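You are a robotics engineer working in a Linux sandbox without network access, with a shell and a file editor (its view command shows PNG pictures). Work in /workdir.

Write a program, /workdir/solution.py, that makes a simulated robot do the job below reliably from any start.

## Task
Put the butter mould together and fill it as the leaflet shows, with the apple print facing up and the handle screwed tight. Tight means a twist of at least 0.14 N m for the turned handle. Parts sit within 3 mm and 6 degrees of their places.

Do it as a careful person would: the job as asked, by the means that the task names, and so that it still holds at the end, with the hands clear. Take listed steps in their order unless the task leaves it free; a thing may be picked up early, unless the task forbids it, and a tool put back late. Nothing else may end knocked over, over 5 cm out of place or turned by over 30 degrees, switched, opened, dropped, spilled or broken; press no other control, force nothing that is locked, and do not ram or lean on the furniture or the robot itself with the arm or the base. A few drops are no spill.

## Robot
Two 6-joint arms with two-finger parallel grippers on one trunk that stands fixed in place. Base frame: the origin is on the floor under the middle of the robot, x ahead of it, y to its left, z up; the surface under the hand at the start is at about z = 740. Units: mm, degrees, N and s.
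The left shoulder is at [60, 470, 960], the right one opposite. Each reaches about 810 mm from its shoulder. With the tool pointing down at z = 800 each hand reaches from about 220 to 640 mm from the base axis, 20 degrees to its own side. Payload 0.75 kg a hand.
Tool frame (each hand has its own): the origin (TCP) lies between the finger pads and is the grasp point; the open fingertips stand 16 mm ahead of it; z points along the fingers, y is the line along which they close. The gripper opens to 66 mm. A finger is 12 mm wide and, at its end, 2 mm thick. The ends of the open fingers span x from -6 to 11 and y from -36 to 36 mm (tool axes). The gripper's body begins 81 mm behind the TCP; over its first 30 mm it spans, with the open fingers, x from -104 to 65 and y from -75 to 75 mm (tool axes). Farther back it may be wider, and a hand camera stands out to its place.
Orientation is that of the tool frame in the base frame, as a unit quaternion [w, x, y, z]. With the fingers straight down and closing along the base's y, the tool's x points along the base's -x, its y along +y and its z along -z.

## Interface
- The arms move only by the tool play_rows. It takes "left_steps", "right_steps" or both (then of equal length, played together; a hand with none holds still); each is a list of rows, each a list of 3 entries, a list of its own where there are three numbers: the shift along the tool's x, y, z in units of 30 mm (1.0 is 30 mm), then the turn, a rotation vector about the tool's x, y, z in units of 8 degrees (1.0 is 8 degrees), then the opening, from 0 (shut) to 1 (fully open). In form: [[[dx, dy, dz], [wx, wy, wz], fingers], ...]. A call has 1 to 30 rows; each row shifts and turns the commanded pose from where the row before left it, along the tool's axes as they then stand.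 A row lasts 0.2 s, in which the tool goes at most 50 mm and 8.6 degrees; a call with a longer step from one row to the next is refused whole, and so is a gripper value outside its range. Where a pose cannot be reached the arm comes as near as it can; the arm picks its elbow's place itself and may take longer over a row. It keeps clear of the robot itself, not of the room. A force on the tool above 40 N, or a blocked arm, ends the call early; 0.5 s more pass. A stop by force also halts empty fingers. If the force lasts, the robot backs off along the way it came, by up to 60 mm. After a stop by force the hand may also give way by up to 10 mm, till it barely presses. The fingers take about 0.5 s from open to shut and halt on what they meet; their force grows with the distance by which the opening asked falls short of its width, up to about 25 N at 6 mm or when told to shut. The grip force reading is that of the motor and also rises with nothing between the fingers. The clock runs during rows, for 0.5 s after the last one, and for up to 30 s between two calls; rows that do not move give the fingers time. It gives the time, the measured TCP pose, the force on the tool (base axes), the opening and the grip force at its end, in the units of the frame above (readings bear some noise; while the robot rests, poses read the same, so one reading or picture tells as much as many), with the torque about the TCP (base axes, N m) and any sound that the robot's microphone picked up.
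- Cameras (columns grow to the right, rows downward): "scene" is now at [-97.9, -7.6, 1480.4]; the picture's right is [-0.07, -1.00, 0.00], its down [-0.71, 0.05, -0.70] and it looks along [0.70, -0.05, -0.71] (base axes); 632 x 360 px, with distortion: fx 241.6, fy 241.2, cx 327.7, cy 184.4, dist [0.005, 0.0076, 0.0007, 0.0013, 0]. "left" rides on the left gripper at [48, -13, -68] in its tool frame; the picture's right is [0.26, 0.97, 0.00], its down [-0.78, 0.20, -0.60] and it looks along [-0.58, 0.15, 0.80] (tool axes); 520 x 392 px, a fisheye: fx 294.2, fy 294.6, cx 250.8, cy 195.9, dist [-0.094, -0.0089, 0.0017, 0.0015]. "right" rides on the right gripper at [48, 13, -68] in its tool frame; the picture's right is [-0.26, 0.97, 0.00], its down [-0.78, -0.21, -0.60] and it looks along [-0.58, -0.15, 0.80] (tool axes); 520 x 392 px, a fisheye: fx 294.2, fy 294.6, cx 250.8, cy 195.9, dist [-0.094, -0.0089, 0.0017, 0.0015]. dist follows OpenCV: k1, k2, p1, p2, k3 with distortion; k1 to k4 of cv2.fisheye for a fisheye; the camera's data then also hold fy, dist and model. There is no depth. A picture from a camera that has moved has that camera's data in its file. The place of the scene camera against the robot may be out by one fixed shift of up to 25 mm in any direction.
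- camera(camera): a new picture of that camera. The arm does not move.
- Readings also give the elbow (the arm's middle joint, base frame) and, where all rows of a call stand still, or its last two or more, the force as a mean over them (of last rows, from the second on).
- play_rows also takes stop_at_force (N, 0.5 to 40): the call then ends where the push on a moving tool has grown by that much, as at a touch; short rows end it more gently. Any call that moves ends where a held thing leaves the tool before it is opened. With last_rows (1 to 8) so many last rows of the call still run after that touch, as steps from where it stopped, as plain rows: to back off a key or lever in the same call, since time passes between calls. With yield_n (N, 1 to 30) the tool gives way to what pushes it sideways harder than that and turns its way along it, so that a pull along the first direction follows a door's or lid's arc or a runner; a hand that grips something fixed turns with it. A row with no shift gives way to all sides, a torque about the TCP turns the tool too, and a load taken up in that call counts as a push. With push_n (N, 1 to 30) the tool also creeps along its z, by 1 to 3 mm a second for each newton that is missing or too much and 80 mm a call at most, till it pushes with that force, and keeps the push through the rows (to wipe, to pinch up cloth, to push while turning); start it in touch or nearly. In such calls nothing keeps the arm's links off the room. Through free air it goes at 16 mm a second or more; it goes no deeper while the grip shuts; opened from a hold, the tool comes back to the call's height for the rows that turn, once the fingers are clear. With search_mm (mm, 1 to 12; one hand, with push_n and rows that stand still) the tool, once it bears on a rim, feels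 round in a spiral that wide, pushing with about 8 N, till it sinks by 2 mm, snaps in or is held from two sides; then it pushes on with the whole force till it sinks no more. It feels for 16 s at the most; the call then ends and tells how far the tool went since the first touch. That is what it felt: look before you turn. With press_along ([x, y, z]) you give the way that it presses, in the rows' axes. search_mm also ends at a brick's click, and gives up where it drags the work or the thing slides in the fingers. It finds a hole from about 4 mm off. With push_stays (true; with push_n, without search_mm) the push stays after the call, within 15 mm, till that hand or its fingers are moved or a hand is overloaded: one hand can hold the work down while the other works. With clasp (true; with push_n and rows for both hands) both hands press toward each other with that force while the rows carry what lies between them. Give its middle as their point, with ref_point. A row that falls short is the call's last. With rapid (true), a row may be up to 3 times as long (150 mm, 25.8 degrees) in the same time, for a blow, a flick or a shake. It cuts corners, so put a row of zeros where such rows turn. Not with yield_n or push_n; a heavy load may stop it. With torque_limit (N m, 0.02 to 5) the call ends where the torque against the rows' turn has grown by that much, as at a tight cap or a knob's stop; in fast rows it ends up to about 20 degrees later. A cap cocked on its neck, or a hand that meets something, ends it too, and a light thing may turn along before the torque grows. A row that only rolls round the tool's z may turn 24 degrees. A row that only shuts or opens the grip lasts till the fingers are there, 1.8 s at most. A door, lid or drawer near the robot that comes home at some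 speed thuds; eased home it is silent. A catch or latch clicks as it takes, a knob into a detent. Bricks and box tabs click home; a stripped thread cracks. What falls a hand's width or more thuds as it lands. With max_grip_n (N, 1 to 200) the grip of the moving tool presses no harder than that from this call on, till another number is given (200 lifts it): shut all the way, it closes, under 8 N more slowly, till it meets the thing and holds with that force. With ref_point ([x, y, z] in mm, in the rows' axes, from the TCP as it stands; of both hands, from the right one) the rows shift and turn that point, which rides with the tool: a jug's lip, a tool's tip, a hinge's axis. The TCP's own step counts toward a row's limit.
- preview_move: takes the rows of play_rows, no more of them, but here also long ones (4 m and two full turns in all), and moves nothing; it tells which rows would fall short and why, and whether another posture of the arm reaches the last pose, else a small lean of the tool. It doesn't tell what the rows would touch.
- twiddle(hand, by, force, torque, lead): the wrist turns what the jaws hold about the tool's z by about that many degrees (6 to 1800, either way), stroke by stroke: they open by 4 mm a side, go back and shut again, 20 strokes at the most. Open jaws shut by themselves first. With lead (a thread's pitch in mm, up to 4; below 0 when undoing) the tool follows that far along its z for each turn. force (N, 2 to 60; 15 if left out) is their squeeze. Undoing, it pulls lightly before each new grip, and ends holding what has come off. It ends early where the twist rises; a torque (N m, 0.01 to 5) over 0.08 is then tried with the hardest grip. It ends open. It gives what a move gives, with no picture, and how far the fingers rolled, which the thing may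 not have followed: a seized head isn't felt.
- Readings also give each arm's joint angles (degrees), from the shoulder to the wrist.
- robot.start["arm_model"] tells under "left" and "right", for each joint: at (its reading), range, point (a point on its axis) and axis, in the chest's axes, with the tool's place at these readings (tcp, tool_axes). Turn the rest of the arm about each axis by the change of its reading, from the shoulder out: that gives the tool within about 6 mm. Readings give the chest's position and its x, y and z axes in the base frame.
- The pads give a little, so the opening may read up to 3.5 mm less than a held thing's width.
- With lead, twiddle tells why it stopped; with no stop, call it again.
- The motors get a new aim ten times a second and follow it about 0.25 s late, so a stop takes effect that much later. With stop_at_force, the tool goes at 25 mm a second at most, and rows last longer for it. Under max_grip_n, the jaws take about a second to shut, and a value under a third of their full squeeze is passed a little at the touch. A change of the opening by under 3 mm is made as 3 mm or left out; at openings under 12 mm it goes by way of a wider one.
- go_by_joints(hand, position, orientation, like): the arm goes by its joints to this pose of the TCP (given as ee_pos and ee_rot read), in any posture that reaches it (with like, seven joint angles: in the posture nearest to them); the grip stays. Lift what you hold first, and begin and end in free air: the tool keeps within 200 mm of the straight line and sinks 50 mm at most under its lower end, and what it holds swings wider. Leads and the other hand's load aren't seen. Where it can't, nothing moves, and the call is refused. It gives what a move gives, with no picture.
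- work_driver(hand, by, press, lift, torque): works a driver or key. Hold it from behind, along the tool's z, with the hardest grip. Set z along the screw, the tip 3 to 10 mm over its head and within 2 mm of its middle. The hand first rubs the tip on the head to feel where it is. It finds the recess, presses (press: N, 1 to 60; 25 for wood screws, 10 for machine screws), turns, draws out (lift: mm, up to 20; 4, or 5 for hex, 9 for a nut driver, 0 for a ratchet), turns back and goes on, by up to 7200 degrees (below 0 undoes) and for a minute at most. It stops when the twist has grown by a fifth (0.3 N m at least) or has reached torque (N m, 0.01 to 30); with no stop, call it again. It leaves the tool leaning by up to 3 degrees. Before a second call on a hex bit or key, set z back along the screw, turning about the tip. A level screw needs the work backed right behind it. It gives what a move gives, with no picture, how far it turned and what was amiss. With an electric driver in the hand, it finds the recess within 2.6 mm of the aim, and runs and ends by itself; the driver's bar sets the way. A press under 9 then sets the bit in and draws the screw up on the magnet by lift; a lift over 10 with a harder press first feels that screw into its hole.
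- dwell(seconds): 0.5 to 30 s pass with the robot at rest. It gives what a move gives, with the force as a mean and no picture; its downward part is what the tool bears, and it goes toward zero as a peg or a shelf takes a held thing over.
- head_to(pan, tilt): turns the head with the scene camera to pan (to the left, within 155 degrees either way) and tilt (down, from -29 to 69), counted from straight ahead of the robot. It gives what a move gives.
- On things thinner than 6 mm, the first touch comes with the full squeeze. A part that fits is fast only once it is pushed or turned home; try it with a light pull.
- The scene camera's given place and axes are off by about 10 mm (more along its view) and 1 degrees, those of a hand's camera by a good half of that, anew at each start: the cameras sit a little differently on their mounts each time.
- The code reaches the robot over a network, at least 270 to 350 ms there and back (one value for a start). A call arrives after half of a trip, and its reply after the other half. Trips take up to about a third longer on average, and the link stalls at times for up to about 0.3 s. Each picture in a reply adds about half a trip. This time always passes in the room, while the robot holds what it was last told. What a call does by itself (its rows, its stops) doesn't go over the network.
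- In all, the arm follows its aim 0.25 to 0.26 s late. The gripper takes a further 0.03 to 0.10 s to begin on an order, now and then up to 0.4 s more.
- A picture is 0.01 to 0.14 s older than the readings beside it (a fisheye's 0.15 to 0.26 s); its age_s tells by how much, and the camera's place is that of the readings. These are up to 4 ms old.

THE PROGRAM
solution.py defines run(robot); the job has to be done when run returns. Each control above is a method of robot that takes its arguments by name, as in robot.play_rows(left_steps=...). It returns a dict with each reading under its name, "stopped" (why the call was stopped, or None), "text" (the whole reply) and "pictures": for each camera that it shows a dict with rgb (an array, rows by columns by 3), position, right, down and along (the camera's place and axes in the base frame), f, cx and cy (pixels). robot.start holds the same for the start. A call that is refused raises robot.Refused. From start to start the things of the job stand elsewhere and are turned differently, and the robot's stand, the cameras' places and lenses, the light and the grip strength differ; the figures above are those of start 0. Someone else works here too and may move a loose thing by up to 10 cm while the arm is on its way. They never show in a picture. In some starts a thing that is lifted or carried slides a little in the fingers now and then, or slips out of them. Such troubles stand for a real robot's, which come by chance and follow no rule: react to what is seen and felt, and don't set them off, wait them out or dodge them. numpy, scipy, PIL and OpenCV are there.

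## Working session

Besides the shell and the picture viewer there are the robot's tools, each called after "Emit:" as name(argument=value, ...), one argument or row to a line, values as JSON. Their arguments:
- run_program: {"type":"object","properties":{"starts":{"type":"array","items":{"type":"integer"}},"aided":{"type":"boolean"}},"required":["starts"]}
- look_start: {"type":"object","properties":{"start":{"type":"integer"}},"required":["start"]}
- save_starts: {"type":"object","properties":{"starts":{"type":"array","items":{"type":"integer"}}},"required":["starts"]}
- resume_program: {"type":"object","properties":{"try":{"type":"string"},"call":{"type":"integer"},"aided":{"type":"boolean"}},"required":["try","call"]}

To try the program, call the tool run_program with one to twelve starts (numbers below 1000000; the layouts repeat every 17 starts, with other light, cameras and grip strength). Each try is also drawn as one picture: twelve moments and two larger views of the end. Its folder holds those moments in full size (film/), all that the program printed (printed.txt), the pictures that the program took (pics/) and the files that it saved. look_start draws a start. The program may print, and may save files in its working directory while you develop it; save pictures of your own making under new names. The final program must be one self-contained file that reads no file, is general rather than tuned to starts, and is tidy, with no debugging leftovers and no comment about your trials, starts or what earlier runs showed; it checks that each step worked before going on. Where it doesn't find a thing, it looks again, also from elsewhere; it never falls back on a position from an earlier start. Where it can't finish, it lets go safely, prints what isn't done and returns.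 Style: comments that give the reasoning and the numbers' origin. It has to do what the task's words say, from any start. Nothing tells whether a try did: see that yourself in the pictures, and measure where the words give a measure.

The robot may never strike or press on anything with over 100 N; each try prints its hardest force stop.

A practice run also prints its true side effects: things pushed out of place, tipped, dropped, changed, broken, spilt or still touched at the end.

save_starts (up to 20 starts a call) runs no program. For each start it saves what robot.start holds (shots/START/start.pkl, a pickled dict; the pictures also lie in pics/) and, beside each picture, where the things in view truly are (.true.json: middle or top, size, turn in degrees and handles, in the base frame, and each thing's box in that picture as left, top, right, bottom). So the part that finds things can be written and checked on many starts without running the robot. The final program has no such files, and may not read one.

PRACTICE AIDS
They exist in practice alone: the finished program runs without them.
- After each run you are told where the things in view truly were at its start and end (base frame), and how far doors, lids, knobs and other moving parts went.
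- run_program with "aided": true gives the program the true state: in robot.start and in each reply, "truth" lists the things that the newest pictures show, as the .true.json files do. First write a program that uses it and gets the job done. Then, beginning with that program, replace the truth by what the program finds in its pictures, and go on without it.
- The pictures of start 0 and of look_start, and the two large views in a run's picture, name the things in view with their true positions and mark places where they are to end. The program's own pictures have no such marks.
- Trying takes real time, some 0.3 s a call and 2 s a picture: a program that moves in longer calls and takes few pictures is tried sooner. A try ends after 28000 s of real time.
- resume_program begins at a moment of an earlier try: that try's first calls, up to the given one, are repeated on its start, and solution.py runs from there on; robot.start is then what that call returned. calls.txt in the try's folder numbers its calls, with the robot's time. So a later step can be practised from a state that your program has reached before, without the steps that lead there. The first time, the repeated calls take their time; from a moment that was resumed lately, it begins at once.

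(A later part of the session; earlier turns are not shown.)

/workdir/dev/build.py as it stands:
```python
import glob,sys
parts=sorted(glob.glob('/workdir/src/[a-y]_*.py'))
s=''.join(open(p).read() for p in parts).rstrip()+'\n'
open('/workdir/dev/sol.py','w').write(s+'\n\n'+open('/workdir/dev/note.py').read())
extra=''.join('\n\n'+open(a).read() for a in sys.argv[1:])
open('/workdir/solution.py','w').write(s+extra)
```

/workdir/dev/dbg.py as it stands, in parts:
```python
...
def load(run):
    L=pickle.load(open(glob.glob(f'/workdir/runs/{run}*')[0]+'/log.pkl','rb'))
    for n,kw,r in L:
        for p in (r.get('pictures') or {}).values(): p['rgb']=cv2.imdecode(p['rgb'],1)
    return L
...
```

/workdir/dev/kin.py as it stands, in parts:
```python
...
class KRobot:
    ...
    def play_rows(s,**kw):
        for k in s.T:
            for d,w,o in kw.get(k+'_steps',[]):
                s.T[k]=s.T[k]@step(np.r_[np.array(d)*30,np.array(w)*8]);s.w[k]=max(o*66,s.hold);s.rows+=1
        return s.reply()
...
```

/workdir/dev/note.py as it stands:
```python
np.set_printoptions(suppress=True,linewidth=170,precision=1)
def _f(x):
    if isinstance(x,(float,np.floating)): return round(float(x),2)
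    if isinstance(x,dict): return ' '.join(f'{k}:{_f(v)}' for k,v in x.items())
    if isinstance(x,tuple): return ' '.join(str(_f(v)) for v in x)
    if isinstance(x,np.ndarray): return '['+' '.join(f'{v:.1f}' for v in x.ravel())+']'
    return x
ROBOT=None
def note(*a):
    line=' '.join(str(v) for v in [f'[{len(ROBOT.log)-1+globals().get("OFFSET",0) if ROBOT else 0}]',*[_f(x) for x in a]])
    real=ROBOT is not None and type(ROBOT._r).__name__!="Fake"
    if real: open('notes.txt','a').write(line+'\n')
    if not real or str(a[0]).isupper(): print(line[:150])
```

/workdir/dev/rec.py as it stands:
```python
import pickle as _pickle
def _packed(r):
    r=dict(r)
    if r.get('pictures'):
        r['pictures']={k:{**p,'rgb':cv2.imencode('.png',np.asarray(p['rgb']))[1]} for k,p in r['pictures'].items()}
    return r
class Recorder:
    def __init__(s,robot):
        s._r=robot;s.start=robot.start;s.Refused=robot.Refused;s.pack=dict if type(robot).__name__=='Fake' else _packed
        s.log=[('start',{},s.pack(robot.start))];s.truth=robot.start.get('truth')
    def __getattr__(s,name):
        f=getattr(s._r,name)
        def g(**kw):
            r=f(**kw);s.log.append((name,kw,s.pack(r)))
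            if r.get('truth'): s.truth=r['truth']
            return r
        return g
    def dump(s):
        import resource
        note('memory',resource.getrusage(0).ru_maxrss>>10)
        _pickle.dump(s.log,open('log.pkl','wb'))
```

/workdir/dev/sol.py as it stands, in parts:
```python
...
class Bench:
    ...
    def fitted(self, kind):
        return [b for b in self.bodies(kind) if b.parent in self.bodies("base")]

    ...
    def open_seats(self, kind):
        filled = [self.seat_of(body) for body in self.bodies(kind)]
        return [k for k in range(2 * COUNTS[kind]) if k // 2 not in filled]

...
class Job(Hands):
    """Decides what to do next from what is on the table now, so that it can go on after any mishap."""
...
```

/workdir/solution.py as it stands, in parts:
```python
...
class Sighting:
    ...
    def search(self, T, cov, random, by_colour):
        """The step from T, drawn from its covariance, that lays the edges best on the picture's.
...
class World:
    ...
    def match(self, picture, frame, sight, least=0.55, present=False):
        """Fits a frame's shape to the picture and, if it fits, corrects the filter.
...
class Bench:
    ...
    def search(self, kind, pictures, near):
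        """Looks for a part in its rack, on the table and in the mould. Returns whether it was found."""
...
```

```bash
cd /workdir; cat src/i_steps.py | sed -n 100,400p
```

```text
        (cost, arm, grip, k), act, member, poses = min(options, key=lambda option: option[0][0])
        note("nearer", body.kind, direct, cost, act.__name__, arm and (arm.side, unstep(inv(member.pose()) @ poses[k]), grip.skew))
        if cost >= 1.3 * direct:
            return False
        act(arm, member, grip, poses[k])
        return True

    def prepare_site(self):
        """Gets the base to where both arms work well on it, with room round it. Returns whether anything was to do."""
        base = self.base
        if self.site is not None:
            there = norm((base.pose() - self.site)[:3, 3]) < 12 and abs(base.pose()[:3, 0] @ self.site[:3, 0]) > 0.99
            if there and gaps(base, base.pose()[None], self.world.bodies)[0] > 8:
                return False
        sites = np.array([base.pose()] + [flat(x, y, yaw) for x in range(300, 400, 20) for y in range(-60, 61, 20)
                                          for yaw in range(0, 180, 15)])
        cost = 1.5 * (np.arange(len(sites)) > 0)
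        for kind, fit in FITS.items():
            grips = [g for g in (SCREWING_GRIPS if kind == "handle" else GRIPS[kind]) if g.cost < 1]
            after, price = np.array([g.after for g in grips]), np.array([g.cost for g in grips])
            arms = {self.nearest_arm(b.middle()) for b in self.bodies(kind)}
            for arm, seat in itertools.product(arms, self.seats(kind)[::2]):
                reach = reach_cost(arm, sites[:, None] @ seat @ after, fit.entry + 25)
                cost += (price + reach).min(1) / (2 * len(arms))
        # The print board goes on first; the other parts have to be picked up beside the standing walls.
        movable = [b for b in self.world.bodies if b.kind in FITS and b.parent is None]
        near = np.array([gaps(base, sites, [b]) < (12 if b.kind == "print" else 35) for b in movable])
        fixed = gaps(base, sites, [b for b in self.world.bodies if b not in movable], self.world.free) < 10
        fixed[0] = False
        k = np.argmin(cost + 1.5 * near.sum(0) + 1000 * fixed)
        self.site = sites[k]
        note("site", k, unstep(sites[k])[[0, 1, 5]], cost[k], [b.kind for b, n in zip(movable, near[:, k]) if n])
        for body in itertools.compress(movable, near[:, k]):
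            grips = SCREWING_GRIPS if body.kind == "handle" else GRIPS[body.kind]
            if self.bring_nearer(body, grips, self.site @ self.seats(body.kind), FITS[body.kind].entry + 25, np.inf):
                return True
            raise Trouble(f"the {body.kind} cannot be cleared away")
        if k == 0:
            return False
        goals = np.array([self.site, self.site @ turn(z=180)])
        cost, arm, grip, k = best_transfer(self.world, base, GRIPS["base"], goals)
        if cost > 4 and self.bring_nearer(base, GRIPS["base"], goals, APPROACH, cost):
            return True
        if not arm:
            raise Trouble("the base is out of reach")
        self.carry(arm, base, grip, goals[k])
        return True

    def deliver(self, kind):
        """Fits one more part of a kind, or does what has to come first."""
        fit, numbers = FITS[kind], self.open_seats(kind)
        grips, rise = SCREWING_GRIPS if kind == "handle" else GRIPS[kind], fit.entry + 25 - fit.drop
        goals = self.base.pose() @ self.seats(kind)[numbers] @ shift(z=fit.drop)
        plans = [(best_transfer(self.world, b, self.sparing_rack(b, grips), goals, 0, rise), b)
                 for b in self.bodies(kind) if self.seat_of(b) is None]
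        # The harder board comes first, while the other one can still serve to slide their rack by.
        for (cost, arm, grip, k), body in sorted(plans, key=lambda plan: -plan[0][0]):
            note("plan", kind, cost, arm and (arm.side, unstep(grip.after), grip.skew))
            if cost > EASY and self.bring_nearer(body, grips, goals, rise, cost):
                return
            if arm:
                self.pick(arm, body, grip)
                return self.fit(arm, numbers[k])
        for _, body in plans:  # something else may have been taken for it
            self.forget(body)
        self.survey()
        raise Trouble(f"the {kind} is out of reach")

    def right_side(self, side):
        """Stands a leaning side upright. An end that has missed its groove pushes the other side over each
        time; so at the third time in a row, the end that is farthest off is taken out again."""
        self.rightings += 1
        if self.rightings < 3 or not self.fitted("end"):
            return self.straighten(side)
        self.rightings, seats = 0, self.base.pose() @ self.seats("end")
        end = max(self.fitted("end"), key=lambda b: min(norm(unstep(inv(seat) @ b.pose())) for seat in seats))
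        note("REFIT", unstep(end.local))
        if not self.bring_nearer(end, GRIPS["end"], seats, APPROACH, np.inf):
            raise Trouble("an end that has missed its groove cannot be taken out")

    def advance(self):
        """Does the next thing that is to be done. Returns False when nothing is left."""
        if len(self.base.group()) == 1 and self.prepare_site():
            return True
        self.site = None
        leaning_sides = [b for b in self.fitted("side") if b.lean]
        due = [kind for kind in FITS if self.open_seats(kind)]
        if leaning_sides and not self.fitted("clamp"):
            self.right_side(leaning_sides[0])
        elif due:
            self.tight, self.strokes, self.rightings = False, 0, 0
            self.deliver(due[0])
        elif not self.tight:
            if self.strokes == 8:
                raise Trouble("the handle does not get tight")
            self.tight = self.screw(self.bodies("handle")[0])
            self.strokes += 1
        else:
            return not self.inspect()
        return True

    def inspect(self):
        """Looks the finished mould over from three sides. Returns whether all parts are in their seats."""
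        arm = min(self.arms, key=lambda arm: arm.parked)
        self.take_stock(list(self.views_of(arm, self.base.middle() + [0, 0, 50], (230, 230, 230))))
        note("inspect", [(b.kind, unstep(b.local).round(1).tolist()[:3]) for b in self.base.group()[1:]])
        if self.missing():
            raise Trouble("gone from the mould: " + ", ".join(self.missing()))
        return not any(self.open_seats(kind) for kind in FITS)

    def free_hand(self):
        """Stands what the working hand still holds on a free spot, or lets go of what it is on."""
        arm = min(self.arms, key=lambda arm: arm.parked)
        body = arm.held
        if body and body.kind == "handle":
            body.attach(self.base)
            if self.seat_of(body) is not None:  # once on its screw, it would take the pressing board with it
                return self.withdraw(arm)
            body.attach(arm.tool)
        if body and arm.width > arm.grip.width - 5:
            grip = inv(body.local) if over_table(shift(z=TABLE) @ inv(body.local)) > 5 else arm.grip.after
            spots, cost = self.spots(body, lambda poses: reach_cost(arm, poses @ grip, APPROACH, arm.grip.bend))
            cost += [3 * crowding(self.world, goal @ grip, arm.width + 11, [body]) for goal in spots]
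            # What was in the way at a spot that failed is not known, so the next one is well away from it.
            cost += 5 * sum(norm((spots - failed)[:, :3, 3], axis=1) < 150 for failed in self.failed_spots)
            if np.isfinite(cost).any():
                goal = spots[cost.argmin()]
                self.failed_spots.append(goal)
                # The part may hang lower than is known: it goes level, well over the clamps (103 mm), and then down.
                arm.rise(np.clip(TABLE + 145 - body.pose()[2, 3], 0, 100))
                self.go(arm, within_reach(arm, shift(z=(body.pose() - goal)[2, 3]) @ goal @ grip, 0))
                self.set_down(arm, goal)
                return self.failed_spots.clear()
        if body:
            self.forget(body)
        self.withdraw(arm)

    def recover(self):
        """After a mishap: frees the hand, then looks where things are now."""
        arm = min(self.arms, key=lambda arm: arm.parked)
        place, held = np.r_[arm.pose()[:2, 3], TABLE + 20], arm.held
        place[2] += 50 * any(norm((b.middle() - place)[:2]) < 90 for b in self.fitted("side"))
        self.free_hand()
        arm.opening = 66.0
        looks = list(self.views_of(arm, place, (300, 260, 260)))
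        if held and held not in self.world.bodies:
            # A fallen part is looked for first, lest what it covers be taken for gone.
            with self.world.reviewing():
                found = self.search(held.kind, [picture for picture, _ in looks], place)
            point, distance = (self.world.bodies[-1].middle(), 230) if found else (place, 380)
            looks = list(self.views_of(arm, point, [distance] * 3))
        self.take_stock(looks, near=place)
        if self.missing():
            self.survey()

    def work(self):
        """Does the job, going on after mishaps; a dozen of them, or a part that cannot be found, end it."""
        self.survey(self.calibrate())
        mishaps, upset = 0, False
        for _ in range(70):
            try:
                if upset:
                    self.recover()
                upset = False
                checkpoint(self)
                if not self.advance():
                    return
            except (Trouble, self.robot.Refused) as trouble:
                note("TROUBLE", trouble)
                mishaps, upset = mishaps + 1, True
                if mishaps == 12 or str(trouble).startswith("not to be found"):
                    raise
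                print(f"Mishap: {trouble}. Looking again.")
        raise Trouble("too many steps")

    def undone(self):
        if not self.bodies("base"):
            return ["all of it"]
        lacking = [f"the {kind} is not in place" for kind in FITS if self.open_seats(kind)]
        return lacking if self.tight else lacking + ["the handle is not tight"]


def run(robot):
    job = Job(robot)
    try:
        job.work()
        print("The mould is put together and filled, and its handle is tight.")
    except Exception as trouble:  # whatever ends the work, the hand has to let go safely
        print(f"Stopped: {trouble}. Not done: {'; '.join(job.undone())}.")
        with contextlib.suppress(Trouble, robot.Refused):
            job.free_hand()
    for arm in job.arms:
        with contextlib.suppress(Trouble, robot.Refused):
            if arm.held:
                job.withdraw(arm)
            job.park(arm)
```

```bash
cd /workdir; python - <<'E'
import pickle
L=pickle.load(open('runs/067_start22/log.pkl','rb'))
print([t for t in L[0][2]['truth'] if t['name'] in('butter block','mould base')])
print([(l[0],'truth' in l[2] and len(l[2]['truth'] or [])) for l in L[60:75]])
E
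cat dev/b.sh
cat > dev/x_12.py <<'E'
_adv=Job.advance
def _advance(J):
    if J.fitted('press') and not J.open_seats('press'): raise SystemExit
    return _adv(J)
Job.advance=_advance
checkpoint=lambda J:None
E
python dev/build.py dev/rec.py dev/note.py dev/x_4.py dev/x_12.py
```

```text
[{'name': 'mould base', 'centre': [434.0, 87.0, 756.0], 'size': [216.0, 124.0, 33.0], 'yaw': 129.0, 'tilt': 0, 'foot_top_z': [740.0, 773.0]}, {'name': 'butter block', 'centre': [440.0, -175.0, 769.0], 'size': [98.0, 54.0, 44.0], 'yaw': -142.0, 'tilt': 0, 'foot_top_z': [747.0, 791.0]}]
[('camera', 11), ('play_rows', 14), ('camera', 14), ('play_rows', 14), ('play_rows', 14), ('play_rows', 14), ('play_rows', 14), ('camera', 14), ('play_rows', 14), ('play_rows', 14), ('play_rows', 14), ('play_rows', 14), ('play_rows', 14), ('play_rows', 14), ('play_rows', 14)]
cd /workdir && python dev/build.py dev/rec.py dev/note.py dev/x_4.py && python -m py_compile solution.py
```

Emit:
run_program(
  starts=[225,227,239,175,147,143,91,93],
  aided=true,
)

```text
start 225: the program ran to its end; ended at 1193 s after 344 calls; force stops 0; side effects: none; picture: runs/069_start225/film.png
truly, at the start (base frame, mm): mould base middle [374.0, 115.0, 756.0], turned 38.0 degrees; apple print board middle [436.0, 331.0, 746.0], turned 19.0 degrees; grooved side middle [559.0, 313.0, 786.0], turned -107.0 degrees; end board middle [569.0, -162.0, 781.0], turned -9.0 degrees; mould clamp middle [604.0, -282.0, 759.0], turned -179.0 degrees; grooved side middle [612.0, 297.0, 786.0], turned 73.0 degrees; end board middle [620.0, -170.0, 781.0], turned -9.0 degrees; mould clamp middle [570.0, 24.0, 759.0], turned 131.0 degrees; butter block middle [249.0, -219.0, 762.0], turned 20.0 degrees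; pressing board middle [439.0, 455.0, 755.0], turned 47.0 degrees; turned handle middle [734.0, -342.0, 757.0], turned 97.0 degrees; butter slate middle [445.0, -170.0, 743.0], turned -90.0 degrees; long rack middle [586.0, 305.0, 750.0], turned -107.0 degrees; short rack middle [595.0, -166.0, 750.0], turned -99.0 degrees
truly, at the end (base frame, mm): mould base middle [331.0, -9.0, 756.0], turned 0.0 degrees; grooved side middle [331.0, -44.0, 792.0], turned 0.0 degrees; end board middle [275.0, -9.0, 797.0], turned 180.0 degrees; mould clamp middle [257.0, -8.0, 823.0], turned 180.0 degrees; grooved side middle [331.0, 27.0, 792.0], turned 180.0 degrees; end board middle [387.0, -9.0, 797.0], turned 0.0 degrees; mould clamp middle [405.0, -8.0, 823.0], turned 179.0 degrees; pressing board middle [332.0, -9.0, 835.0], turned 180.0 degrees; turned handle middle [734.0, -342.0, 757.0], turned 97.0 degrees; butter slate middle [445.0, -170.0, 743.0], turned -90.0 degrees; short rack middle [593.0, -166.0, 750.0], turned -99.0 degrees; long rack middle [581.0, 306.0, 750.0], turned -107.0 degrees; leaflet middle [770.0, -38.0, 873.0], turned -85.0 degrees
[344] END

start 227: the program ran to its end; ended at 1472 s after 433 calls; force stops 0; side effects: none; picture: runs/069_start227/film.png
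truly, at the start (base frame, mm): mould base middle [460.0, -33.0, 756.0], turned 32.0 degrees; apple print board middle [253.0, 92.0, 746.0], turned 127.0 degrees; grooved side middle [593.0, 198.0, 786.0], turned -95.0 degrees; end board middle [549.0, -265.0, 781.0], turned 7.0 degrees; mould clamp middle [657.0, -200.0, 759.0], turned -178.0 degrees; grooved side middle [648.0, 193.0, 786.0], turned 85.0 degrees; end board middle [600.0, -259.0, 781.0], turned 7.0 degrees; mould clamp middle [284.0, -337.0, 759.0], turned 25.0 degrees; butter block middle [363.0, -214.0, 767.0], turned 160.0 degrees; pressing board middle [297.0, 314.0, 755.0], turned 173.0 degrees; turned handle middle [606.0, -398.0, 757.0], turned 176.0 degrees; butter slate middle [437.0, -258.0, 743.0], turned -81.0 degrees; short rack middle [574.0, -262.0, 750.0], turned -83.0 degrees; long rack middle [620.0, 196.0, 750.0], turned -95.0 degrees
truly, at the end (base frame, mm): mould base middle [379.0, -38.0, 756.0], turned 135.0 degrees; grooved side middle [355.0, -64.0, 792.0], turned -45.0 degrees; end board middle [340.0, 1.0, 797.0], turned 135.0 degrees; mould clamp middle [328.0, 14.0, 823.0], turned 135.0 degrees; grooved side middle [405.0, -14.0, 792.0], turned 135.0 degrees; end board middle [420.0, -79.0, 797.0], turned -45.0 degrees; mould clamp middle [432.0, -91.0, 823.0], turned -45.0 degrees; butter block middle [381.0, -39.0, 798.0], turned 136.0 degrees; pressing board middle [380.0, -39.0, 835.0], turned -45.0 degrees; turned handle middle [606.0, -398.0, 757.0], turned 176.0 degrees; butter slate middle [437.0, -258.0, 743.0], turned -81.0 degrees; short rack middle [572.0, -263.0, 750.0], turned -83.0 degrees; long rack middle [583.0, 206.0, 750.0], turned -73.0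 degrees; leaflet middle [789.0, -46.0, 873.0], turned -88.0 degrees
[182] AGAIN side [3.5 -1.1 5.1 -0.1 -3.2 0.1]
[229] AGAIN end [-0.5 -3.0 66.5 -1.3 0.1 0.2]
[249] TROUBLE the end is not seen in its seat
Mishap: the end is not seen in its seat. Looking again.
[433] END

start 239: the program ran to its end; ended at 1349 s after 394 calls; force stops 0; side effects: none; picture: runs/069_start239/film.png
truly, at the start (base frame, mm): mould base middle [437.0, 31.0, 756.0], turned 19.0 degrees; apple print board middle [381.0, 293.0, 746.0], turned 98.0 degrees; grooved side middle [500.0, 330.0, 786.0], turned -105.0 degrees; end board middle [594.0, -162.0, 781.0], turned 22.0 degrees; mould clamp middle [596.0, 86.0, 759.0], turned 178.0 degrees; grooved side middle [554.0, 315.0, 786.0], turned 75.0 degrees; end board middle [642.0, -142.0, 781.0], turned 22.0 degrees; mould clamp middle [246.0, -109.0, 759.0], turned 134.0 degrees; butter block middle [740.0, -382.0, 762.0], turned -139.0 degrees; pressing board middle [394.0, 482.0, 755.0], turned -42.0 degrees; turned handle middle [364.0, -219.0, 757.0], turned -16.0 degrees; long rack middle [527.0, 322.0, 750.0], turned -105.0 degrees; butter slate middle [445.0, -170.0, 743.0], turned -90.0 degrees
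truly, at the end (base frame, mm): mould base middle [335.0, 26.0, 756.0], turned -14.0 degrees; grooved side middle [327.0, -9.0, 792.0], turned -14.0 degrees; end board middle [281.0, 40.0, 797.0], turned -14.0 degrees; mould clamp middle [407.0, 9.0, 823.0], turned 166.0 degrees; grooved side middle [344.0, 61.0, 792.0], turned 166.0 degrees; end board middle [391.0, 13.0, 797.0], turned -14.0 degrees; mould clamp middle [264.0, 44.0, 823.0], turned -14.0 degrees; pressing board middle [335.0, 26.0, 835.0], turned 167.0 degrees; turned handle middle [364.0, -219.0, 757.0], turned -16.0 degrees; butter slate middle [445.0, -170.0, 743.0], turned -90.0 degrees; short rack middle [584.0, -174.0, 750.0], turned -93.0 degrees; long rack middle [523.0, 323.0, 750.0], turned -105.0 degrees
[160] AGAIN side [1.6 -1.5 3.9 0.3 -2.5 -0.1]
[394] END

start 175: the program ran to its end; ended at 1808 s after 507 calls; force stops 0; side effects: none; picture: runs/069_start175/film.png
truly, at the start (base frame, mm): mould base middle [434.0, 87.0, 756.0], turned 129.0 degrees; apple print board middle [656.0, 431.0, 746.0], turned 88.0 degrees; grooved side middle [533.0, 359.0, 786.0], turned -95.0 degrees; end board middle [541.0, -102.0, 781.0], turned -7.0 degrees; mould clamp middle [725.0, -333.0, 759.0], turned -173.0 degrees; grooved side middle [589.0, 354.0, 786.0], turned 85.0 degrees; end board middle [592.0, -108.0, 781.0], turned -7.0 degrees; mould clamp middle [586.0, -230.0, 759.0], turned 153.0 degrees; butter block middle [440.0, -175.0, 769.0], turned -142.0 degrees; pressing board middle [305.0, 395.0, 755.0], turned -15.0 degrees; turned handle middle [457.0, -315.0, 757.0], turned 68.0 degrees; butter slate middle [452.0, -131.0, 743.0], turned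 -79.0 degrees; short rack middle [566.0, -105.0, 750.0], turned -97.0 degrees
truly, at the end (base frame, mm): mould base middle [310.0, 12.0, 756.0], turned 180.0 degrees; grooved side middle [311.0, 47.0, 792.0], turned 180.0 degrees; end board middle [254.0, 12.0, 797.0], turned 0.0 degrees; mould clamp middle [385.0, 11.0, 823.0], turned 0.0 degrees; grooved side middle [310.0, -24.0, 792.0], turned 0.0 degrees; end board middle [367.0, 11.0, 797.0], turned -1.0 degrees; mould clamp middle [237.0, 12.0, 823.0], turned 180.0 degrees; pressing board middle [311.0, 10.0, 835.0], turned 0.0 degrees; turned handle middle [457.0, -315.0, 757.0], turned 68.0 degrees; butter slate middle [452.0, -131.0, 743.0], turned -79.0 degrees; short rack middle [561.0, -106.0, 750.0], turned -96.0 degrees; long rack middle [558.0, 357.0, 750.0], turned -95.0 degrees
[240] TROUBLE the clamp is not where it was
Mishap: the clamp is not where it was. Looking again.
[248] LOST clamp
[274] TROUBLE stopped in row 6 (right hand): the held thing left the tool; the commanded pose is now the measured one
Mishap: stopped in row 6 (right hand): the held thing left the tool; the commanded pose is now the measured one. Looking again.
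[288] LOST clamp
[307] TROUBLE the clamp is not where it was
Mishap: the clamp is not where it was. Looking again.
[315] LOST clamp
[384] AGAIN clamp [-4.7 -1.5 7.4 -0.8 0.6 -1.1]
[472] TROUBLE the press is not where it was
Mishap: the press is not where it was. Looking again.
[481] LOST press
[507] END

start 147: the program ran to its end; ended at 1375 s after 396 calls; force stops 0; side effects: none; picture: runs/069_start147/film.png
truly, at the start (base frame, mm): mould base middle [449.0, 53.0, 756.0], turned -178.0 degrees; apple print board middle [451.0, 317.0, 746.0], turned 7.0 degrees; grooved side middle [564.0, 354.0, 786.0], turned -105.0 degrees; end board middle [568.0, -199.0, 781.0], turned 3.0 degrees; mould clamp middle [664.0, -327.0, 759.0], turned 95.0 degrees; grooved side middle [618.0, 340.0, 786.0], turned 75.0 degrees; end board middle [619.0, -197.0, 781.0], turned 3.0 degrees; mould clamp middle [566.0, -398.0, 759.0], turned -49.0 degrees; butter block middle [318.0, -191.0, 762.0], turned -145.0 degrees; pressing board middle [461.0, 496.0, 755.0], turned 108.0 degrees; turned handle middle [449.0, -62.0, 757.0], turned 72.0 degrees; butter slate middle [445.0, -170.0, 743.0], turned -90.0 degrees; short rack middle [593.0, -198.0, 750.0], turned -87.0 degrees
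truly, at the end (base frame, mm): mould base middle [304.0, 11.0, 756.0], turned 104.0 degrees; grooved side middle [338.0, 20.0, 792.0], turned 105.0 degrees; end board middle [319.0, -44.0, 797.0], turned -75.0 degrees; mould clamp middle [322.0, -61.0, 824.0], turned 105.0 degrees; grooved side middle [270.0, 2.0, 792.0], turned -76.0 degrees; end board middle [290.0, 66.0, 797.0], turned -75.0 degrees; mould clamp middle [286.0, 83.0, 824.0], turned -75.0 degrees; pressing board middle [304.0, 9.0, 835.0], turned -75.0 degrees; turned handle middle [449.0, -62.0, 757.0], turned 72.0 degrees; butter slate middle [445.0, -170.0, 743.0], turned -90.0 degrees; short rack middle [594.0, -191.0, 750.0], turned -103.0 degrees
[160] AGAIN side [-0.7 -1.3 4.1 0.3 2.3 -0.1]
[396] END

start 143: the program ran to its end; ended at 1521 s after 430 calls; force stops 0; side effects: none; picture: runs/069_start143/film.png
truly, at the start (base frame, mm): mould base middle [457.0, 144.0, 756.0], turned -99.0 degrees; apple print board middle [321.0, 310.0, 746.0], turned -86.0 degrees; grooved side middle [573.0, 309.0, 786.0], turned -90.0 degrees; end board middle [563.0, -101.0, 781.0], turned 7.0 degrees; mould clamp middle [603.0, 51.0, 759.0], turned -168.0 degrees; grooved side middle [629.0, 309.0, 786.0], turned 90.0 degrees; end board middle [614.0, -95.0, 781.0], turned 7.0 degrees; mould clamp middle [711.0, -225.0, 759.0], turned -119.0 degrees; butter block middle [434.0, -209.0, 762.0], turned -80.0 degrees; pressing board middle [728.0, 398.0, 755.0], turned 18.0 degrees; turned handle middle [450.0, -316.0, 757.0], turned 92.0 degrees; butter slate middle [445.0, -70.0, 743.0], turned -90.0 degrees; short rack middle [588.0, -98.0, 750.0], turned -83.0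 degrees; long rack middle [601.0, 309.0, 750.0], turned -90.0 degrees
truly, at the end (base frame, mm): mould base middle [305.0, -54.0, 756.0], turned -106.0 degrees; grooved side middle [271.0, -45.0, 792.0], turned -106.0 degrees; end board middle [320.0, 0.0, 797.0], turned -106.0 degrees; mould clamp middle [325.0, 17.0, 823.0], turned -106.0 degrees; grooved side middle [339.0, -64.0, 792.0], turned 74.0 degrees; end board middle [288.0, -109.0, 797.0], turned -106.0 degrees; mould clamp middle [283.0, -125.0, 823.0], turned -106.0 degrees; pressing board middle [304.0, -54.0, 835.0], turned -106.0 degrees; turned handle middle [450.0, -316.0, 757.0], turned 92.0 degrees; butter slate middle [445.0, -70.0, 743.0], turned -90.0 degrees; short rack middle [557.0, -117.0, 750.0], turned -107.0 degrees
[329] TROUBLE the clamp is not seen in its seat
Mishap: the clamp is not seen in its seat. Looking again.
[360] TROUBLE the fingers do not get down to the clamp
Mishap: the fingers do not get down to the clamp. Looking again.
[368] LOST clamp
[430] END

start 91: the program ran to its end; ended at 1814 s after 515 calls; force stops 0; side effects: none; picture: runs/069_start91/film.png
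truly, at the start (base frame, mm): mould base middle [460.0, -33.0, 756.0], turned 32.0 degrees; apple print board middle [253.0, 92.0, 746.0], turned 127.0 degrees; grooved side middle [592.0, 199.0, 786.0], turned -95.0 degrees; end board middle [549.0, -265.0, 781.0], turned 7.0 degrees; mould clamp middle [657.0, -200.0, 759.0], turned -178.0 degrees; grooved side middle [648.0, 194.0, 786.0], turned 85.0 degrees; end board middle [600.0, -259.0, 781.0], turned 7.0 degrees; mould clamp middle [284.0, -337.0, 759.0], turned 25.0 degrees; butter block middle [363.0, -214.0, 767.0], turned 161.0 degrees; pressing board middle [297.0, 314.0, 755.0], turned 173.0 degrees; turned handle middle [606.0, -398.0, 757.0], turned 176.0 degrees; butter slate middle [437.0, -258.0, 743.0], turned -81.0 degrees; short rack middle [574.0, -262.0, 750.0], turned -83.0 degrees; long rack middle [620.0, 196.0, 750.0], turned -95.0 degrees
truly, at the end (base frame, mm): mould base middle [376.0, -41.0, 756.0], turned 135.0 degrees; grooved side middle [351.0, -67.0, 792.0], turned -45.0 degrees; end board middle [417.0, -82.0, 797.0], turned 135.0 degrees; mould clamp middle [429.0, -93.0, 823.0], turned 135.0 degrees; grooved side middle [401.0, -16.0, 792.0], turned 135.0 degrees; end board middle [336.0, -2.0, 797.0], turned -45.0 degrees; mould clamp middle [324.0, 11.0, 823.0], turned 135.0 degrees; butter block middle [376.0, -41.0, 798.0], turned -45.0 degrees; pressing board middle [376.0, -42.0, 835.0], turned -45.0 degrees; turned handle middle [606.0, -398.0, 757.0], turned 176.0 degrees; butter slate middle [437.0, -258.0, 743.0], turned -81.0 degrees; short rack middle [571.0, -263.0, 750.0], turned -83.0 degrees; long rack middle [588.0, 203.0, 750.0], turned -73.0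 degrees; leaflet middle [789.0, -46.0, 873.0], turned -88.0 degrees
[142] AGAIN side [-2.4 0.3 4.4 0.2 2.2 0.2]
[200] AGAIN side [6.7 -0.3 5.3 -0.1 -3.4 -0.4]
[287] TROUBLE the end is not seen in the hand
Mishap: the end is not seen in the hand. Looking again.
[303] STRAIGHTEN left
[322] STRAIGHTEN right
[515] END

start 93: the program ran to its end; ended at 1850 s after 526 calls; force stops 0; side effects: none; picture: runs/069_start93/film.png
truly, at the start (base frame, mm): mould base middle [530.0, 20.0, 756.0], turned 6.0 degrees; apple print board middle [522.0, 208.0, 746.0], turned -15.0 degrees; grooved side middle [582.0, 352.0, 786.0], turned -86.0 degrees; end board middle [545.0, -143.0, 781.0], turned -26.0 degrees; mould clamp middle [655.0, -282.0, 759.0], turned 58.0 degrees; grooved side middle [638.0, 356.0, 786.0], turned 94.0 degrees; end board middle [592.0, -166.0, 781.0], turned -26.0 degrees; mould clamp middle [438.0, -339.0, 759.0], turned 124.0 degrees; butter block middle [308.0, 39.0, 762.0], turned 122.0 degrees; pressing board middle [272.0, 292.0, 755.0], turned -131.0 degrees; turned handle middle [475.0, -415.0, 757.0], turned 61.0 degrees; butter slate middle [445.0, -170.0, 743.0], turned -90.0 degrees; short rack middle [568.0, -154.0, 750.0], turned -116.0 degrees
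truly, at the end (base frame, mm): mould base middle [321.0, -19.0, 756.0], turned 120.0 degrees; grooved side middle [290.0, -37.0, 792.0], turned -60.0 degrees; end board middle [349.0, -68.0, 797.0], turned 120.0 degrees; mould clamp middle [284.0, 45.0, 823.0], turned 120.0 degrees; grooved side middle [352.0, -2.0, 792.0], turned 120.0 degrees; end board middle [293.0, 29.0, 797.0], turned -60.0 degrees; mould clamp middle [358.0, -83.0, 823.0], turned 120.0 degrees; butter block middle [322.0, -20.0, 798.0], turned 120.0 degrees; pressing board middle [321.0, -19.0, 835.0], turned -60.0 degrees; turned handle middle [475.0, -415.0, 757.0], turned 61.0 degrees; butter slate middle [445.0, -170.0, 743.0], turned -90.0 degrees; short rack middle [566.0, -154.0, 750.0], turned -116.0 degrees
[177] AGAIN side [-2.4 0.5 5.2 0.3 2.8 -0.2]
[219] AGAIN side [2.6 -0.0 5.0 0.4 -3.0 -0.2]
[274] STRAIGHTEN right
[290] STRAIGHTEN right
[310] REFIT [57.9 0.2 25.4 -0.4 -0.5 0.6]
[329] STRAIGHTEN right
[526] END
```

```bash
cd /workdir; cp solution.py tmp/dev_069.py; cp tmp/solution_068.py solution.py; cat > dev/bt.py <<'E'
"true place of the butter in the base's axes round its release"
import pickle,glob,sys,re,numpy as np
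for d in sorted(glob.glob(f'/workdir/runs/{sys.argv[1]}*')):
    try: L=pickle.load(open(d+'/log.pkl','rb'))
    except Exception as e: print(d,e);continue
    N=[(int(re.match(r'\[(\d+)',l)[1]),l.strip()) for l in open(d+'/notes.txt')]
    ks=[k for k,l in N if 'seated butter' in l]
    if not ks: continue
    k=ks[-1];print(d);last={}
    for i,(n,kw,r) in enumerate(L):
        T=r.get('truth') or []
        for name in {t['name'] for t in T}:
            v=[t for t in T if t['name']==name]
            if len(v)>=len(last.get(name,[])): last[name]=v
        notes=[l for j,l in N if j==i and re.search(r'\] (wait|hover|end|centred|seated) ',l)]
        if k-25<i<=k and notes:
            B=last['mould base'][0];a=np.radians(B['yaw']);R=np.array([[np.cos(a),np.sin(a)],[-np.sin(a),np.cos(a)]])
            b=last['butter block'][0];W=np.mean([t['centre'][:2] for n in('grooved side','end board','mould clamp') for t in last[n]],0)
            print('  ',notes[-1][:70].ljust(70),'true',np.round(R@(np.array(b['centre'][:2])-W),1),b['centre'],b['yaw'],b['tilt'],'walls',np.round(R@(W-B['centre'][:2]),1),B['centre'][:2],B['yaw'])
E
python dev/bt.py 069
```

```text
/workdir/runs/069_start143
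   [385] wait [0.2 -3.4 80.4 -0.7 -0.6 -0.2]                              true [-0.1  2.7] [308.0, -55.0, 878.0] -107.0 1 walls [0.2 0.4] [305.0, -54.0] -106.0
   [388] hover [-0.2 -0.4 65.9 0.0 -0.1 -0.2]                             true [-0.2 -0.4] [305.0, -54.0, 864.0] -107.0 0 walls [0.2 0.4] [305.0, -54.0] -106.0
   [391] hover [1.2 -0.5 59.5 -0.1 -0.1 -0.1]                             true [-1.5  0.3] [306.0, -53.0, 858.0] -107.0 1 walls [0.2 0.4] [305.0, -54.0] -106.0
   [395] end [1.4 -1.0 30.2 0.2 -0.4 -0.0]                                true [-1.7  1.2] [307.0, -53.0, 828.0] -106.0 1 walls [0.2 0.4] [305.0, -54.0] -106.0
   [397] centred [-0.6 0.3 29.0 0.1 0.4 -0.0]                             true [ 0.7 -0.1] [305.0, -55.0, 827.0] -106.0 1 walls [0.2 0.4] [305.0, -54.0] -106.0
   [400] seated butter 0.7 [-0.2 0.8 -0.1 -0.1 0.0 0.0] [0, 0]            true [ 0.7 -0.1] [305.0, -55.0, 798.0] -106.0 0 walls [0.2 0.4] [305.0, -54.0] -106.0
/workdir/runs/069_start147
   [355] wait [-4.1 -12.8 80.8 0.1 -0.4 0.8]                              true [ 4.2 12.5] [291.0, 12.0, 878.0] 105.0 1 walls [-0.  -0.2] [304.0, 11.0] 104.0
   [358] hover [-0.0 0.5 63.4 0.0 -0.1 -0.3]                              true [-0.2 -0.8] [305.0, 11.0, 861.0] 104.0 0 walls [-0.  -0.2] [304.0, 11.0] 104.0
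   [363] hover [-0.9 0.5 59.0 0.1 0.0 0.1]                                true [ 0.8 -1.1] [305.0, 12.0, 856.0] 105.0 0 walls [-0.  -0.2] [304.0, 11.0] 104.0
   [367] end [0.4 0.7 32.1 0.3 0.1 0.3]                                   true [-1.1 -0.4] [305.0, 10.0, 830.0] 105.0 0 walls [-0.1 -0.3] [304.0, 11.0] 104.0
   [370] seated butter 0.79 [0.5 0.6 0.2 0.0 0.0 0.3] [0, 0]              true [-1.1 -0.4] [305.0, 10.0, 798.0] 105.0 0 walls [-0.1 -0.3] [304.0, 11.0] 104.0
/workdir/runs/069_start175
   [448] hover [0.2 0.9 65.5 0.3 -0.0 0.1]                                true [ 0.7 -1. ] [310.0, 13.0, 863.0] 0.0 1 walls [-0.7 -0. ] [310.0, 12.0] 180.0
   [453] hover [-0.5 -0.1 58.4 0.0 -0.0 0.2]                              true [ 0.7 -2. ] [310.0, 14.0, 856.0] 0.0 1 walls [-0.7 -0. ] [310.0, 12.0] 180.0
   [457] end [-0.0 1.0 29.0 0.2 0.2 -0.1]                                 true [ 1.7 -1. ] [309.0, 13.0, 827.0] -1.0 1 walls [-0.7 -0. ] [310.0, 12.0] 180.0
   [461] centred [0.1 -2.7 26.8 -0.1 -0.2 -0.1]                           true [ 0.7 -3. ] [310.0, 15.0, 825.0] -1.0 0 walls [-0.7 -0. ] [310.0, 12.0] 180.0
   [465] centred [-0.3 0.3 25.0 0.1 0.1 -0.2]                             true [ 0.7 -0.5] [310.0, 12.0, 823.0] -1.0 0 walls [-0.7  0.5] [310.0, 12.0] 180.0
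   [468] seated butter 0.93 [-1.1 -0.3 -3.0 0.5 -0.2 -0.2] [0, 0]         true [-2.3 -0.5] [313.0, 12.0, 798.0] -1.0 0 walls [-0.7  0.5] [310.0, 12.0] 180.0
/workdir/runs/069_start225
   [296] wait [-6.6 3.2 70.6 -0.1 0.9 1.4]                                true [-6.   3.7] [325.0, -5.0, 868.0] 1.0 1 walls [0.  0.3] [331.0, -9.0] 0.0
   [300] hover [-0.3 0.5 65.1 0.2 -0.1 0.2]                               true [0.  0.7] [331.0, -8.0, 863.0] 0.0 0 walls [0.  0.3] [331.0, -9.0] 0.0
   [305] hover [-0.9 0.2 58.7 0.0 -0.0 -0.1]                              true [-1.   0.7] [330.0, -8.0, 857.0] 0.0 0 walls [0.  0.3] [331.0, -9.0] 0.0
   [309] end [1.7 -0.5 30.0 0.0 -0.2 0.2]                                 true [ 2.  -0.3] [333.0, -9.0, 828.0] 0.0 0 walls [0.  0.3] [331.0, -9.0] 0.0
   [313] centred [-0.2 -0.6 28.9 -0.2 0.1 0.1]                            true [ 0.  -0.3] [331.0, -9.0, 827.0] 0.0 0 walls [0.  0.3] [331.0, -9.0] 0.0
   [316] seated butter 0.98 [-0.8 -1.1 -2.4 0.4 1.5 0.3] [0, 0]           true [-2.  -1.3] [329.0, -10.0, 798.0] 1.0 0 walls [0.  0.3] [331.0, -9.0] 0.0
/workdir/runs/069_start227
   [391] wait [-2.0 -0.1 81.2 -0.3 0.2 0.0]                               true [-0.8 -0.6] [381.0, -39.0, 879.0] 135.0 1 walls [-1.3 -0.1] [379.0, -38.0] 135.0
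   [394] hover [0.2 -0.1 65.3 0.3 -0.3 0.1]                               true [ 0.6 -0.6] [380.0, -38.0, 863.0] 135.0 0 walls [-1.3 -0.1] [379.0, -38.0] 135.0
   [399] hover [-0.4 0.7 56.7 0.3 0.1 -0.1]                               true [ 0.6 -0.6] [380.0, -38.0, 854.0] 135.0 1 walls [-1.3 -0.1] [379.0, -38.0] 135.0
   [403] end [-1.0 -0.7 31.0 -0.1 0.2 -0.1]                               true [-0.1 -1.3] [381.0, -38.0, 828.0] 135.0 1 walls [-1.3 -0.1] [379.0, -38.0] 135.0
   [405] centred [0.4 0.2 29.8 0.1 0.2 -0.0]                              true [1.3 0.1] [379.0, -38.0, 827.0] 135.0 0 walls [-1.3 -0.1] [379.0, -38.0] 135.0
   [408] seated butter 0.77 [0.4 0.0 -1.4 0.2 -1.2 0.6] [0, 0]            true [-0.8 -0.6] [381.0, -39.0, 798.0] 136.0 0 walls [-1.3 -0.1] [379.0, -38.0] 135.0
/workdir/runs/069_start239
   [348] wait [-7.4 -3.4 66.8 -2.1 1.7 1.2]                               true [-7.1 -3.1] [328.0, 25.0, 864.0] 167.0 3 walls [0.6 0.5] [335.0, 26.0] -14.0
   [352] hover [-0.1 -0.4 63.0 -0.3 0.1 0.1]                              true [-1.5 -0.7] [334.0, 26.0, 861.0] 166.0 0 walls [0.6 0.5] [335.0, 26.0] -14.0
   [356] hover [0.1 0.2 60.2 0.0 0.2 -0.1]                                true [-0.6 -0.5] [335.0, 26.0, 858.0] 166.0 0 walls [0.6 0.5] [335.0, 26.0] -14.0
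   [360] end [0.9 -0.3 28.7 0.1 -0.4 -0.2]                                true [-0.6 -0.5] [335.0, 26.0, 827.0] 166.0 0 walls [0.6 0.5] [335.0, 26.0] -14.0
   [364] centred [0.4 -0.1 29.6 -0.1 0.1 -0.2]                            true [-0.6 -0.5] [335.0, 26.0, 828.0] 166.0 0 walls [0.6 0.5] [335.0, 26.0] -14.0
   [367] seated butter 0.98 [0.3 -0.1 -0.5 0.1 0.1 -0.4] [0, 0]           true [-0.6 -0.5] [335.0, 26.0, 798.0] 166.0 0 walls [0.6 0.5] [335.0, 26.0] -14.0
/workdir/runs/069_start91
   [477] wait [0.7 -0.0 79.8 0.0 -0.2 -0.0]                               true [-0.1  0.6] [376.0, -42.0, 877.0] -45.0 0 walls [-0.6  0.1] [376.0, -41.0] 135.0
   [480] hover [1.0 -0.2 62.9 -0.2 -0.3 -0.0]                             true [-0.1  0.6] [376.0, -42.0, 861.0] -45.0 1 walls [-0.6  0.1] [376.0, -41.0] 135.0
   [482] hover [0.4 -0.2 58.5 -0.2 -0.1 0.2]                              true [ 0.6 -0.1] [376.0, -41.0, 856.0] -45.0 1 walls [-0.6  0.1] [376.0, -41.0] 135.0
   [486] end [-0.1 0.3 32.6 -0.0 -0.1 -0.2]                               true [ 0.6 -0.1] [376.0, -41.0, 830.0] -45.0 0 walls [-0.6  0.1] [376.0, -41.0] 135.0
   [489] seated butter 0.7 [-0.6 -0.3 -0.5 -0.4 0.6 0.8] [0, 0]           true [ 0.6 -0.1] [376.0, -41.0, 798.0] -45.0 0 walls [-0.6  0.1] [376.0, -41.0] 135.0
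/workdir/runs/069_start93
   [480] wait [0.3 -3.9 81.6 -0.6 0.2 0.3]                                true [-0.3 -3.3] [324.0, -18.0, 879.0] 120.0 1 walls [-0.3  0.2] [321.0, -19.0] 120.0
   [484] hover [-0.2 -1.1 65.2 0.0 0.1 -0.0]                              true [-0.2 -1. ] [322.0, -19.0, 863.0] 120.0 0 walls [-0.3  0.2] [321.0, -19.0] 120.0
   [489] hover [0.2 -0.4 57.7 0.1 -0.2 0.0]                               true [ 0.3 -0.2] [321.0, -19.0, 855.0] 120.0 1 walls [-0.3  0.2] [321.0, -19.0] 120.0
   [493] end [-1.8 0.5 32.5 0.0 0.4 0.0]                                  true [-1.4  0.8] [321.0, -21.0, 830.0] 120.0 1 walls [-0.3  0.2] [321.0, -19.0] 120.0
   [495] centred [-0.6 -0.4 31.4 -0.1 0.0 0.0]                            true [-1.1 -0.5] [322.0, -20.0, 829.0] 120.0 1 walls [-0.3  0.2] [321.0, -19.0] 120.0
   [498] seated butter 0.78 [-0.9 2.2 -1.5 3.6 -0.5 0.1] [0, 0]           true [-1.1 -0.5] [322.0, -20.0, 798.0] 120.0 0 walls [-0.3  0.2] [321.0, -19.0] 120.0
```

```bash
cd /workdir; for s in 175 225 227 143 147 239 91 93; do echo "== $s"; grep "plan butter" runs/069_start$s/notes.txt | tail -1; grep -B40 "seated butter" runs/069_start$s/notes.txt | grep "gripped" | tail -1;  grep -B8 "seated butter" runs/069_start$s/notes.txt | grep "hold" | tail -1; done; python - <<'E'
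import pickle,re,numpy as np
from scipy.spatial.transform import Rotation as R
for s in (175,225,227,143,147,239,91,93):
    d=f'/workdir/runs/069_start{s}';L=pickle.load(open(d+'/log.pkl','rb'))
    k=[int(re.match(r'\[(\d+)',l)[1]) for l in open(d+'/notes.txt') if 'seated butter' in l][-1]
    side=L[k][1]['camera'];print(s,side)
    for i in range(k-4,k):
        n,kw,r=L[i]
        if n=='camera': continue
        print('   ',i,len(kw[side+'_steps']),round(kw[side+'_steps'][0][2]*66,1),r[side+'_ee_pos'],r[side+'_gripper_width'],r[side+'_gripper_force'],r['clock'],r['stopped'],[v for a,v in r.items() if 'sound' in a or 'heard' in a])
E
```

```text
== 175
[427] plan butter 0.0 right [3.5 0.0 42.0 0.0 180.0 0.0] 0
[434] gripped 52.4 4.6
[465] hold 0.86 [-0.2 0.1 -4.3 0.3 1.1 -0.2]
== 225
[279] plan butter 0.02 right [4.1 0.0 42.1 -0.0 -175.0 -0.0] 0
[288] gripped 52.4 5.2
[313] hold 0.98 [0.2 0.1 -0.2 -0.1 0.7 -0.2]
== 227
[375] plan butter 0.0 right [3.5 0.0 42.0 0.0 180.0 0.0] 0
[382] gripped 52.9 4.2
[405] hold 0.92 [0.6 0.2 -0.6 0.4 -0.4 -0.0]
== 143
[368] plan butter 0.0 right [3.5 0.0 42.0 0.0 180.0 0.0] 0
[376] gripped 52.4 5.8
[397] hold 0.91 [-0.4 0.1 -1.3 0.5 0.5 -0.1]
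== 147
[340] plan butter 0.0 right [3.5 0.0 42.0 0.0 180.0 0.0] 0
[347] gripped 52.4 6.3
[367] hold 0.92 [0.7 -0.1 -0.5 -0.1 0.3 0.1]
== 239
[328] plan butter 2.52 right [-12.1 0.0 43.7 0.0 140.0 0.0] 0
[338] gripped 52.4 6.4
[364] hold 0.99 [-2.2 0.1 -0.7 0.2 0.7 0.1]
== 91
[461] plan butter 0.0 right [-3.5 0.0 42.0 -180.0 0.0 0.0] 0
[468] gripped 53.0 3.7
[486] hold 0.92 [0.3 0.1 0.4 0.1 0.4 -0.2]
== 93
[463] plan butter 0.02 left [-2.9 0.0 42.7 -179.8 0.0 7.9] 0
[471] gripped 52.8 3.8
[495] hold 0.94 [0.9 -0.1 0.4 -0.3 0.6 -0.3]
175 right
    464 14 0.0 [308.7, 10.1, 846.4] 52.4 4.9 1652.1 None []
    466 3 63.4 [308.8, 10.3, 847.6] 63.6 0.0 1656.4 None []
    467 25 63.4 [309.4, 11.0, 895.1] 63.6 0.1 1662.2 None []
225 right
    312 14 0.0 [331.5, -4.8, 849.4] 52.4 5.3 1082.5 None []
    314 3 63.4 [331.6, -4.4, 850.9] 63.6 0.0 1085.1 None []
    315 25 63.4 [330.5, -2.6, 898.3] 63.6 0.1 1091.0 None []
227 right
    404 14 0.0 [375.9, -37.0, 847.4] 52.9 4.3 1367.9 None []
    406 3 63.9 [376.9, -36.3, 849.7] 63.7 0.0 1371.3 None []
    407 25 63.9 [376.7, -34.4, 898.8] 63.7 0.0 1377.1 None []
143 right
    396 14 0.0 [310.6, -58.0, 845.5] 52.4 5.3 1396.1 None []
    398 3 63.4 [310.9, -57.7, 845.9] 63.4 0.0 1400.3 None []
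    399 25 63.4 [311.1, -57.2, 890.1] 63.4 0.1 1406.2 None []
147 right
    366 19 0.0 [315.3, -4.2, 848.5] 52.4 5.7 1267.7 None []
    368 3 63.4 [314.4, -4.8, 848.9] 63.4 0.0 1272.3 None []
    369 25 63.4 [314.7, -4.8, 895.0] 63.4 0.0 1278.2 None []
239 right
    363 14 0.0 [322.5, 25.6, 847.3] 52.4 6.0 1245.0 None []
    365 3 63.4 [323.0, 27.0, 847.5] 63.4 0.1 1247.2 None []
    366 25 63.4 [324.1, 29.9, 891.0] 63.4 0.0 1253.1 None []
91 right
    485 17 0.0 [372.3, -39.8, 849.1] 52.9 3.3 1703.6 None []
    487 3 63.9 [372.7, -39.5, 849.3] 63.9 0.0 1708.0 None []
    488 25 63.9 [372.4, -38.6, 895.0] 63.9 0.0 1713.9 None []
93 left
    494 14 0.0 [319.9, -30.9, 847.3] 52.8 4.3 1740.8 None []
    496 3 63.8 [320.0, -31.1, 847.1] 63.8 0.0 1743.2 None []
    497 25 63.8 [320.4, -31.6, 893.3] 63.8 0.1 1749.1 None []
```

```bash
cd /workdir; cat > dev/x_13.py <<'E'
import numpy as np
MODE=@MODE@
def run(robot):
    side='right' if robot.start['right_gripper_width']<60 else 'left'
    def show(tag,r):
        b=[(t['centre'],t['yaw'],t['tilt']) for t in r.get('truth') or [] if t['name']=='butter block']
        print(tag,r.get(side+'_ee_pos'),r.get(side+'_gripper_width'),r.get(side+'_gripper_force'),b,r.get('stopped'))
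    def rows(n,w,**k): return robot.play_rows(**{side+'_steps':[[[0,0,0],[0,0,0],w/66]]*n},**k)
    show('start',robot.start)
    for n,w,g in MODE:
        show((n,w,g),rows(n,w,**({'max_grip_n':g} if g else {})))
    show('end',robot.camera(camera=side))
E
sed 's/@MODE@/[(3,0,3),(3,0,2),(3,0,1.5),(3,0,1),(5,0,1),(3,63.4,0)]/' dev/x_13.py > solution.py
```

```text
(no output)
```

Emit:
resume_program(
  try="069_start225",
  call=313,
  aided=true,
)

```text
start 225: the program ran to its end; ended at 1093 s after 7 calls; force stops 0; side effects: none; picture: runs/070_start225/film.png
truly, at the start (base frame, mm): mould base middle [374.0, 115.0, 756.0], turned 38.0 degrees; apple print board middle [436.0, 331.0, 746.0], turned 19.0 degrees; grooved side middle [559.0, 313.0, 786.0], turned -107.0 degrees; end board middle [569.0, -162.0, 781.0], turned -9.0 degrees; mould clamp middle [604.0, -282.0, 759.0], turned -179.0 degrees; grooved side middle [612.0, 297.0, 786.0], turned 73.0 degrees; end board middle [620.0, -170.0, 781.0], turned -9.0 degrees; mould clamp middle [570.0, 24.0, 759.0], turned 131.0 degrees; butter block middle [249.0, -219.0, 762.0], turned 20.0 degrees; pressing board middle [439.0, 455.0, 755.0], turned 47.0 degrees; turned handle middle [734.0, -342.0, 757.0], turned 97.0 degrees; butter slate middle [445.0, -170.0, 743.0], turned -90.0 degrees; long rack middle [586.0, 305.0, 750.0], turned -107.0 degrees; short rack middle [595.0, -166.0, 750.0], turned -99.0 degrees
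truly, at the end (base frame, mm): mould base middle [331.0, -9.0, 756.0], turned 0.0 degrees; apple print board middle [331.0, -9.0, 770.0], turned 0.0 degrees; grooved side middle [331.0, -44.0, 792.0], turned 0.0 degrees; end board middle [275.0, -9.0, 797.0], turned 180.0 degrees; mould clamp middle [257.0, -8.0, 823.0], turned 180.0 degrees; grooved side middle [331.0, 27.0, 792.0], turned 180.0 degrees; end board middle [387.0, -9.0, 797.0], turned 0.0 degrees; mould clamp middle [405.0, -8.0, 823.0], turned 179.0 degrees; butter block middle [330.0, -10.0, 798.0], turned 0.0 degrees; pressing board middle [439.0, 455.0, 755.0], turned 47.0 degrees; turned handle middle [734.0, -342.0, 757.0], turned 97.0 degrees; butter slate middle [445.0, -170.0, 743.0], turned -90.0 degrees; short rack middle [593.0, -166.0, 750.0], turned -99.0 degrees; long rack middle [581.0, 306.0, 750.0], turned -107.0 degrees; leaflet middle [770.0, -38.0, 873.0], turned -85.0 degrees
start [331.5, -4.9, 849.2] 52.4 5.4 [([331.0, -9.0, 827.0], 0.0, 0)] None
(3, 0, 3) [331.3, -4.8, 849.3] 52.8 4.2 [([331.0, -9.0, 827.0], 0.0, 0)] None
(3, 0, 2) [331.3, -4.9, 849.4] 52.8 3.7 [([331.0, -9.0, 827.0], 0.0, 0)] None
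(3, 0, 1.5) [331.7, -4.4, 848.3] 53.0 3.3 [([331.0, -9.0, 826.0], 0.0, 0)] None
(3, 0, 1) [331.2, -5.5, 849.3] 53.2 2.9 [([331.0, -10.0, 827.0], 0.0, 0)] None
(5, 0, 1) [331.4, -5.3, 849.7] 53.2 2.8 [([331.0, -10.0, 827.0], 0.0, 0)] None
(3, 63.4, 0) [331.3, -4.4, 850.5] 63.2 0.0 [([330.0, -10.0, 798.0], 0.0, 0)] None
end None None None [([330.0, -10.0, 798.0], 0.0, 0)] None
```

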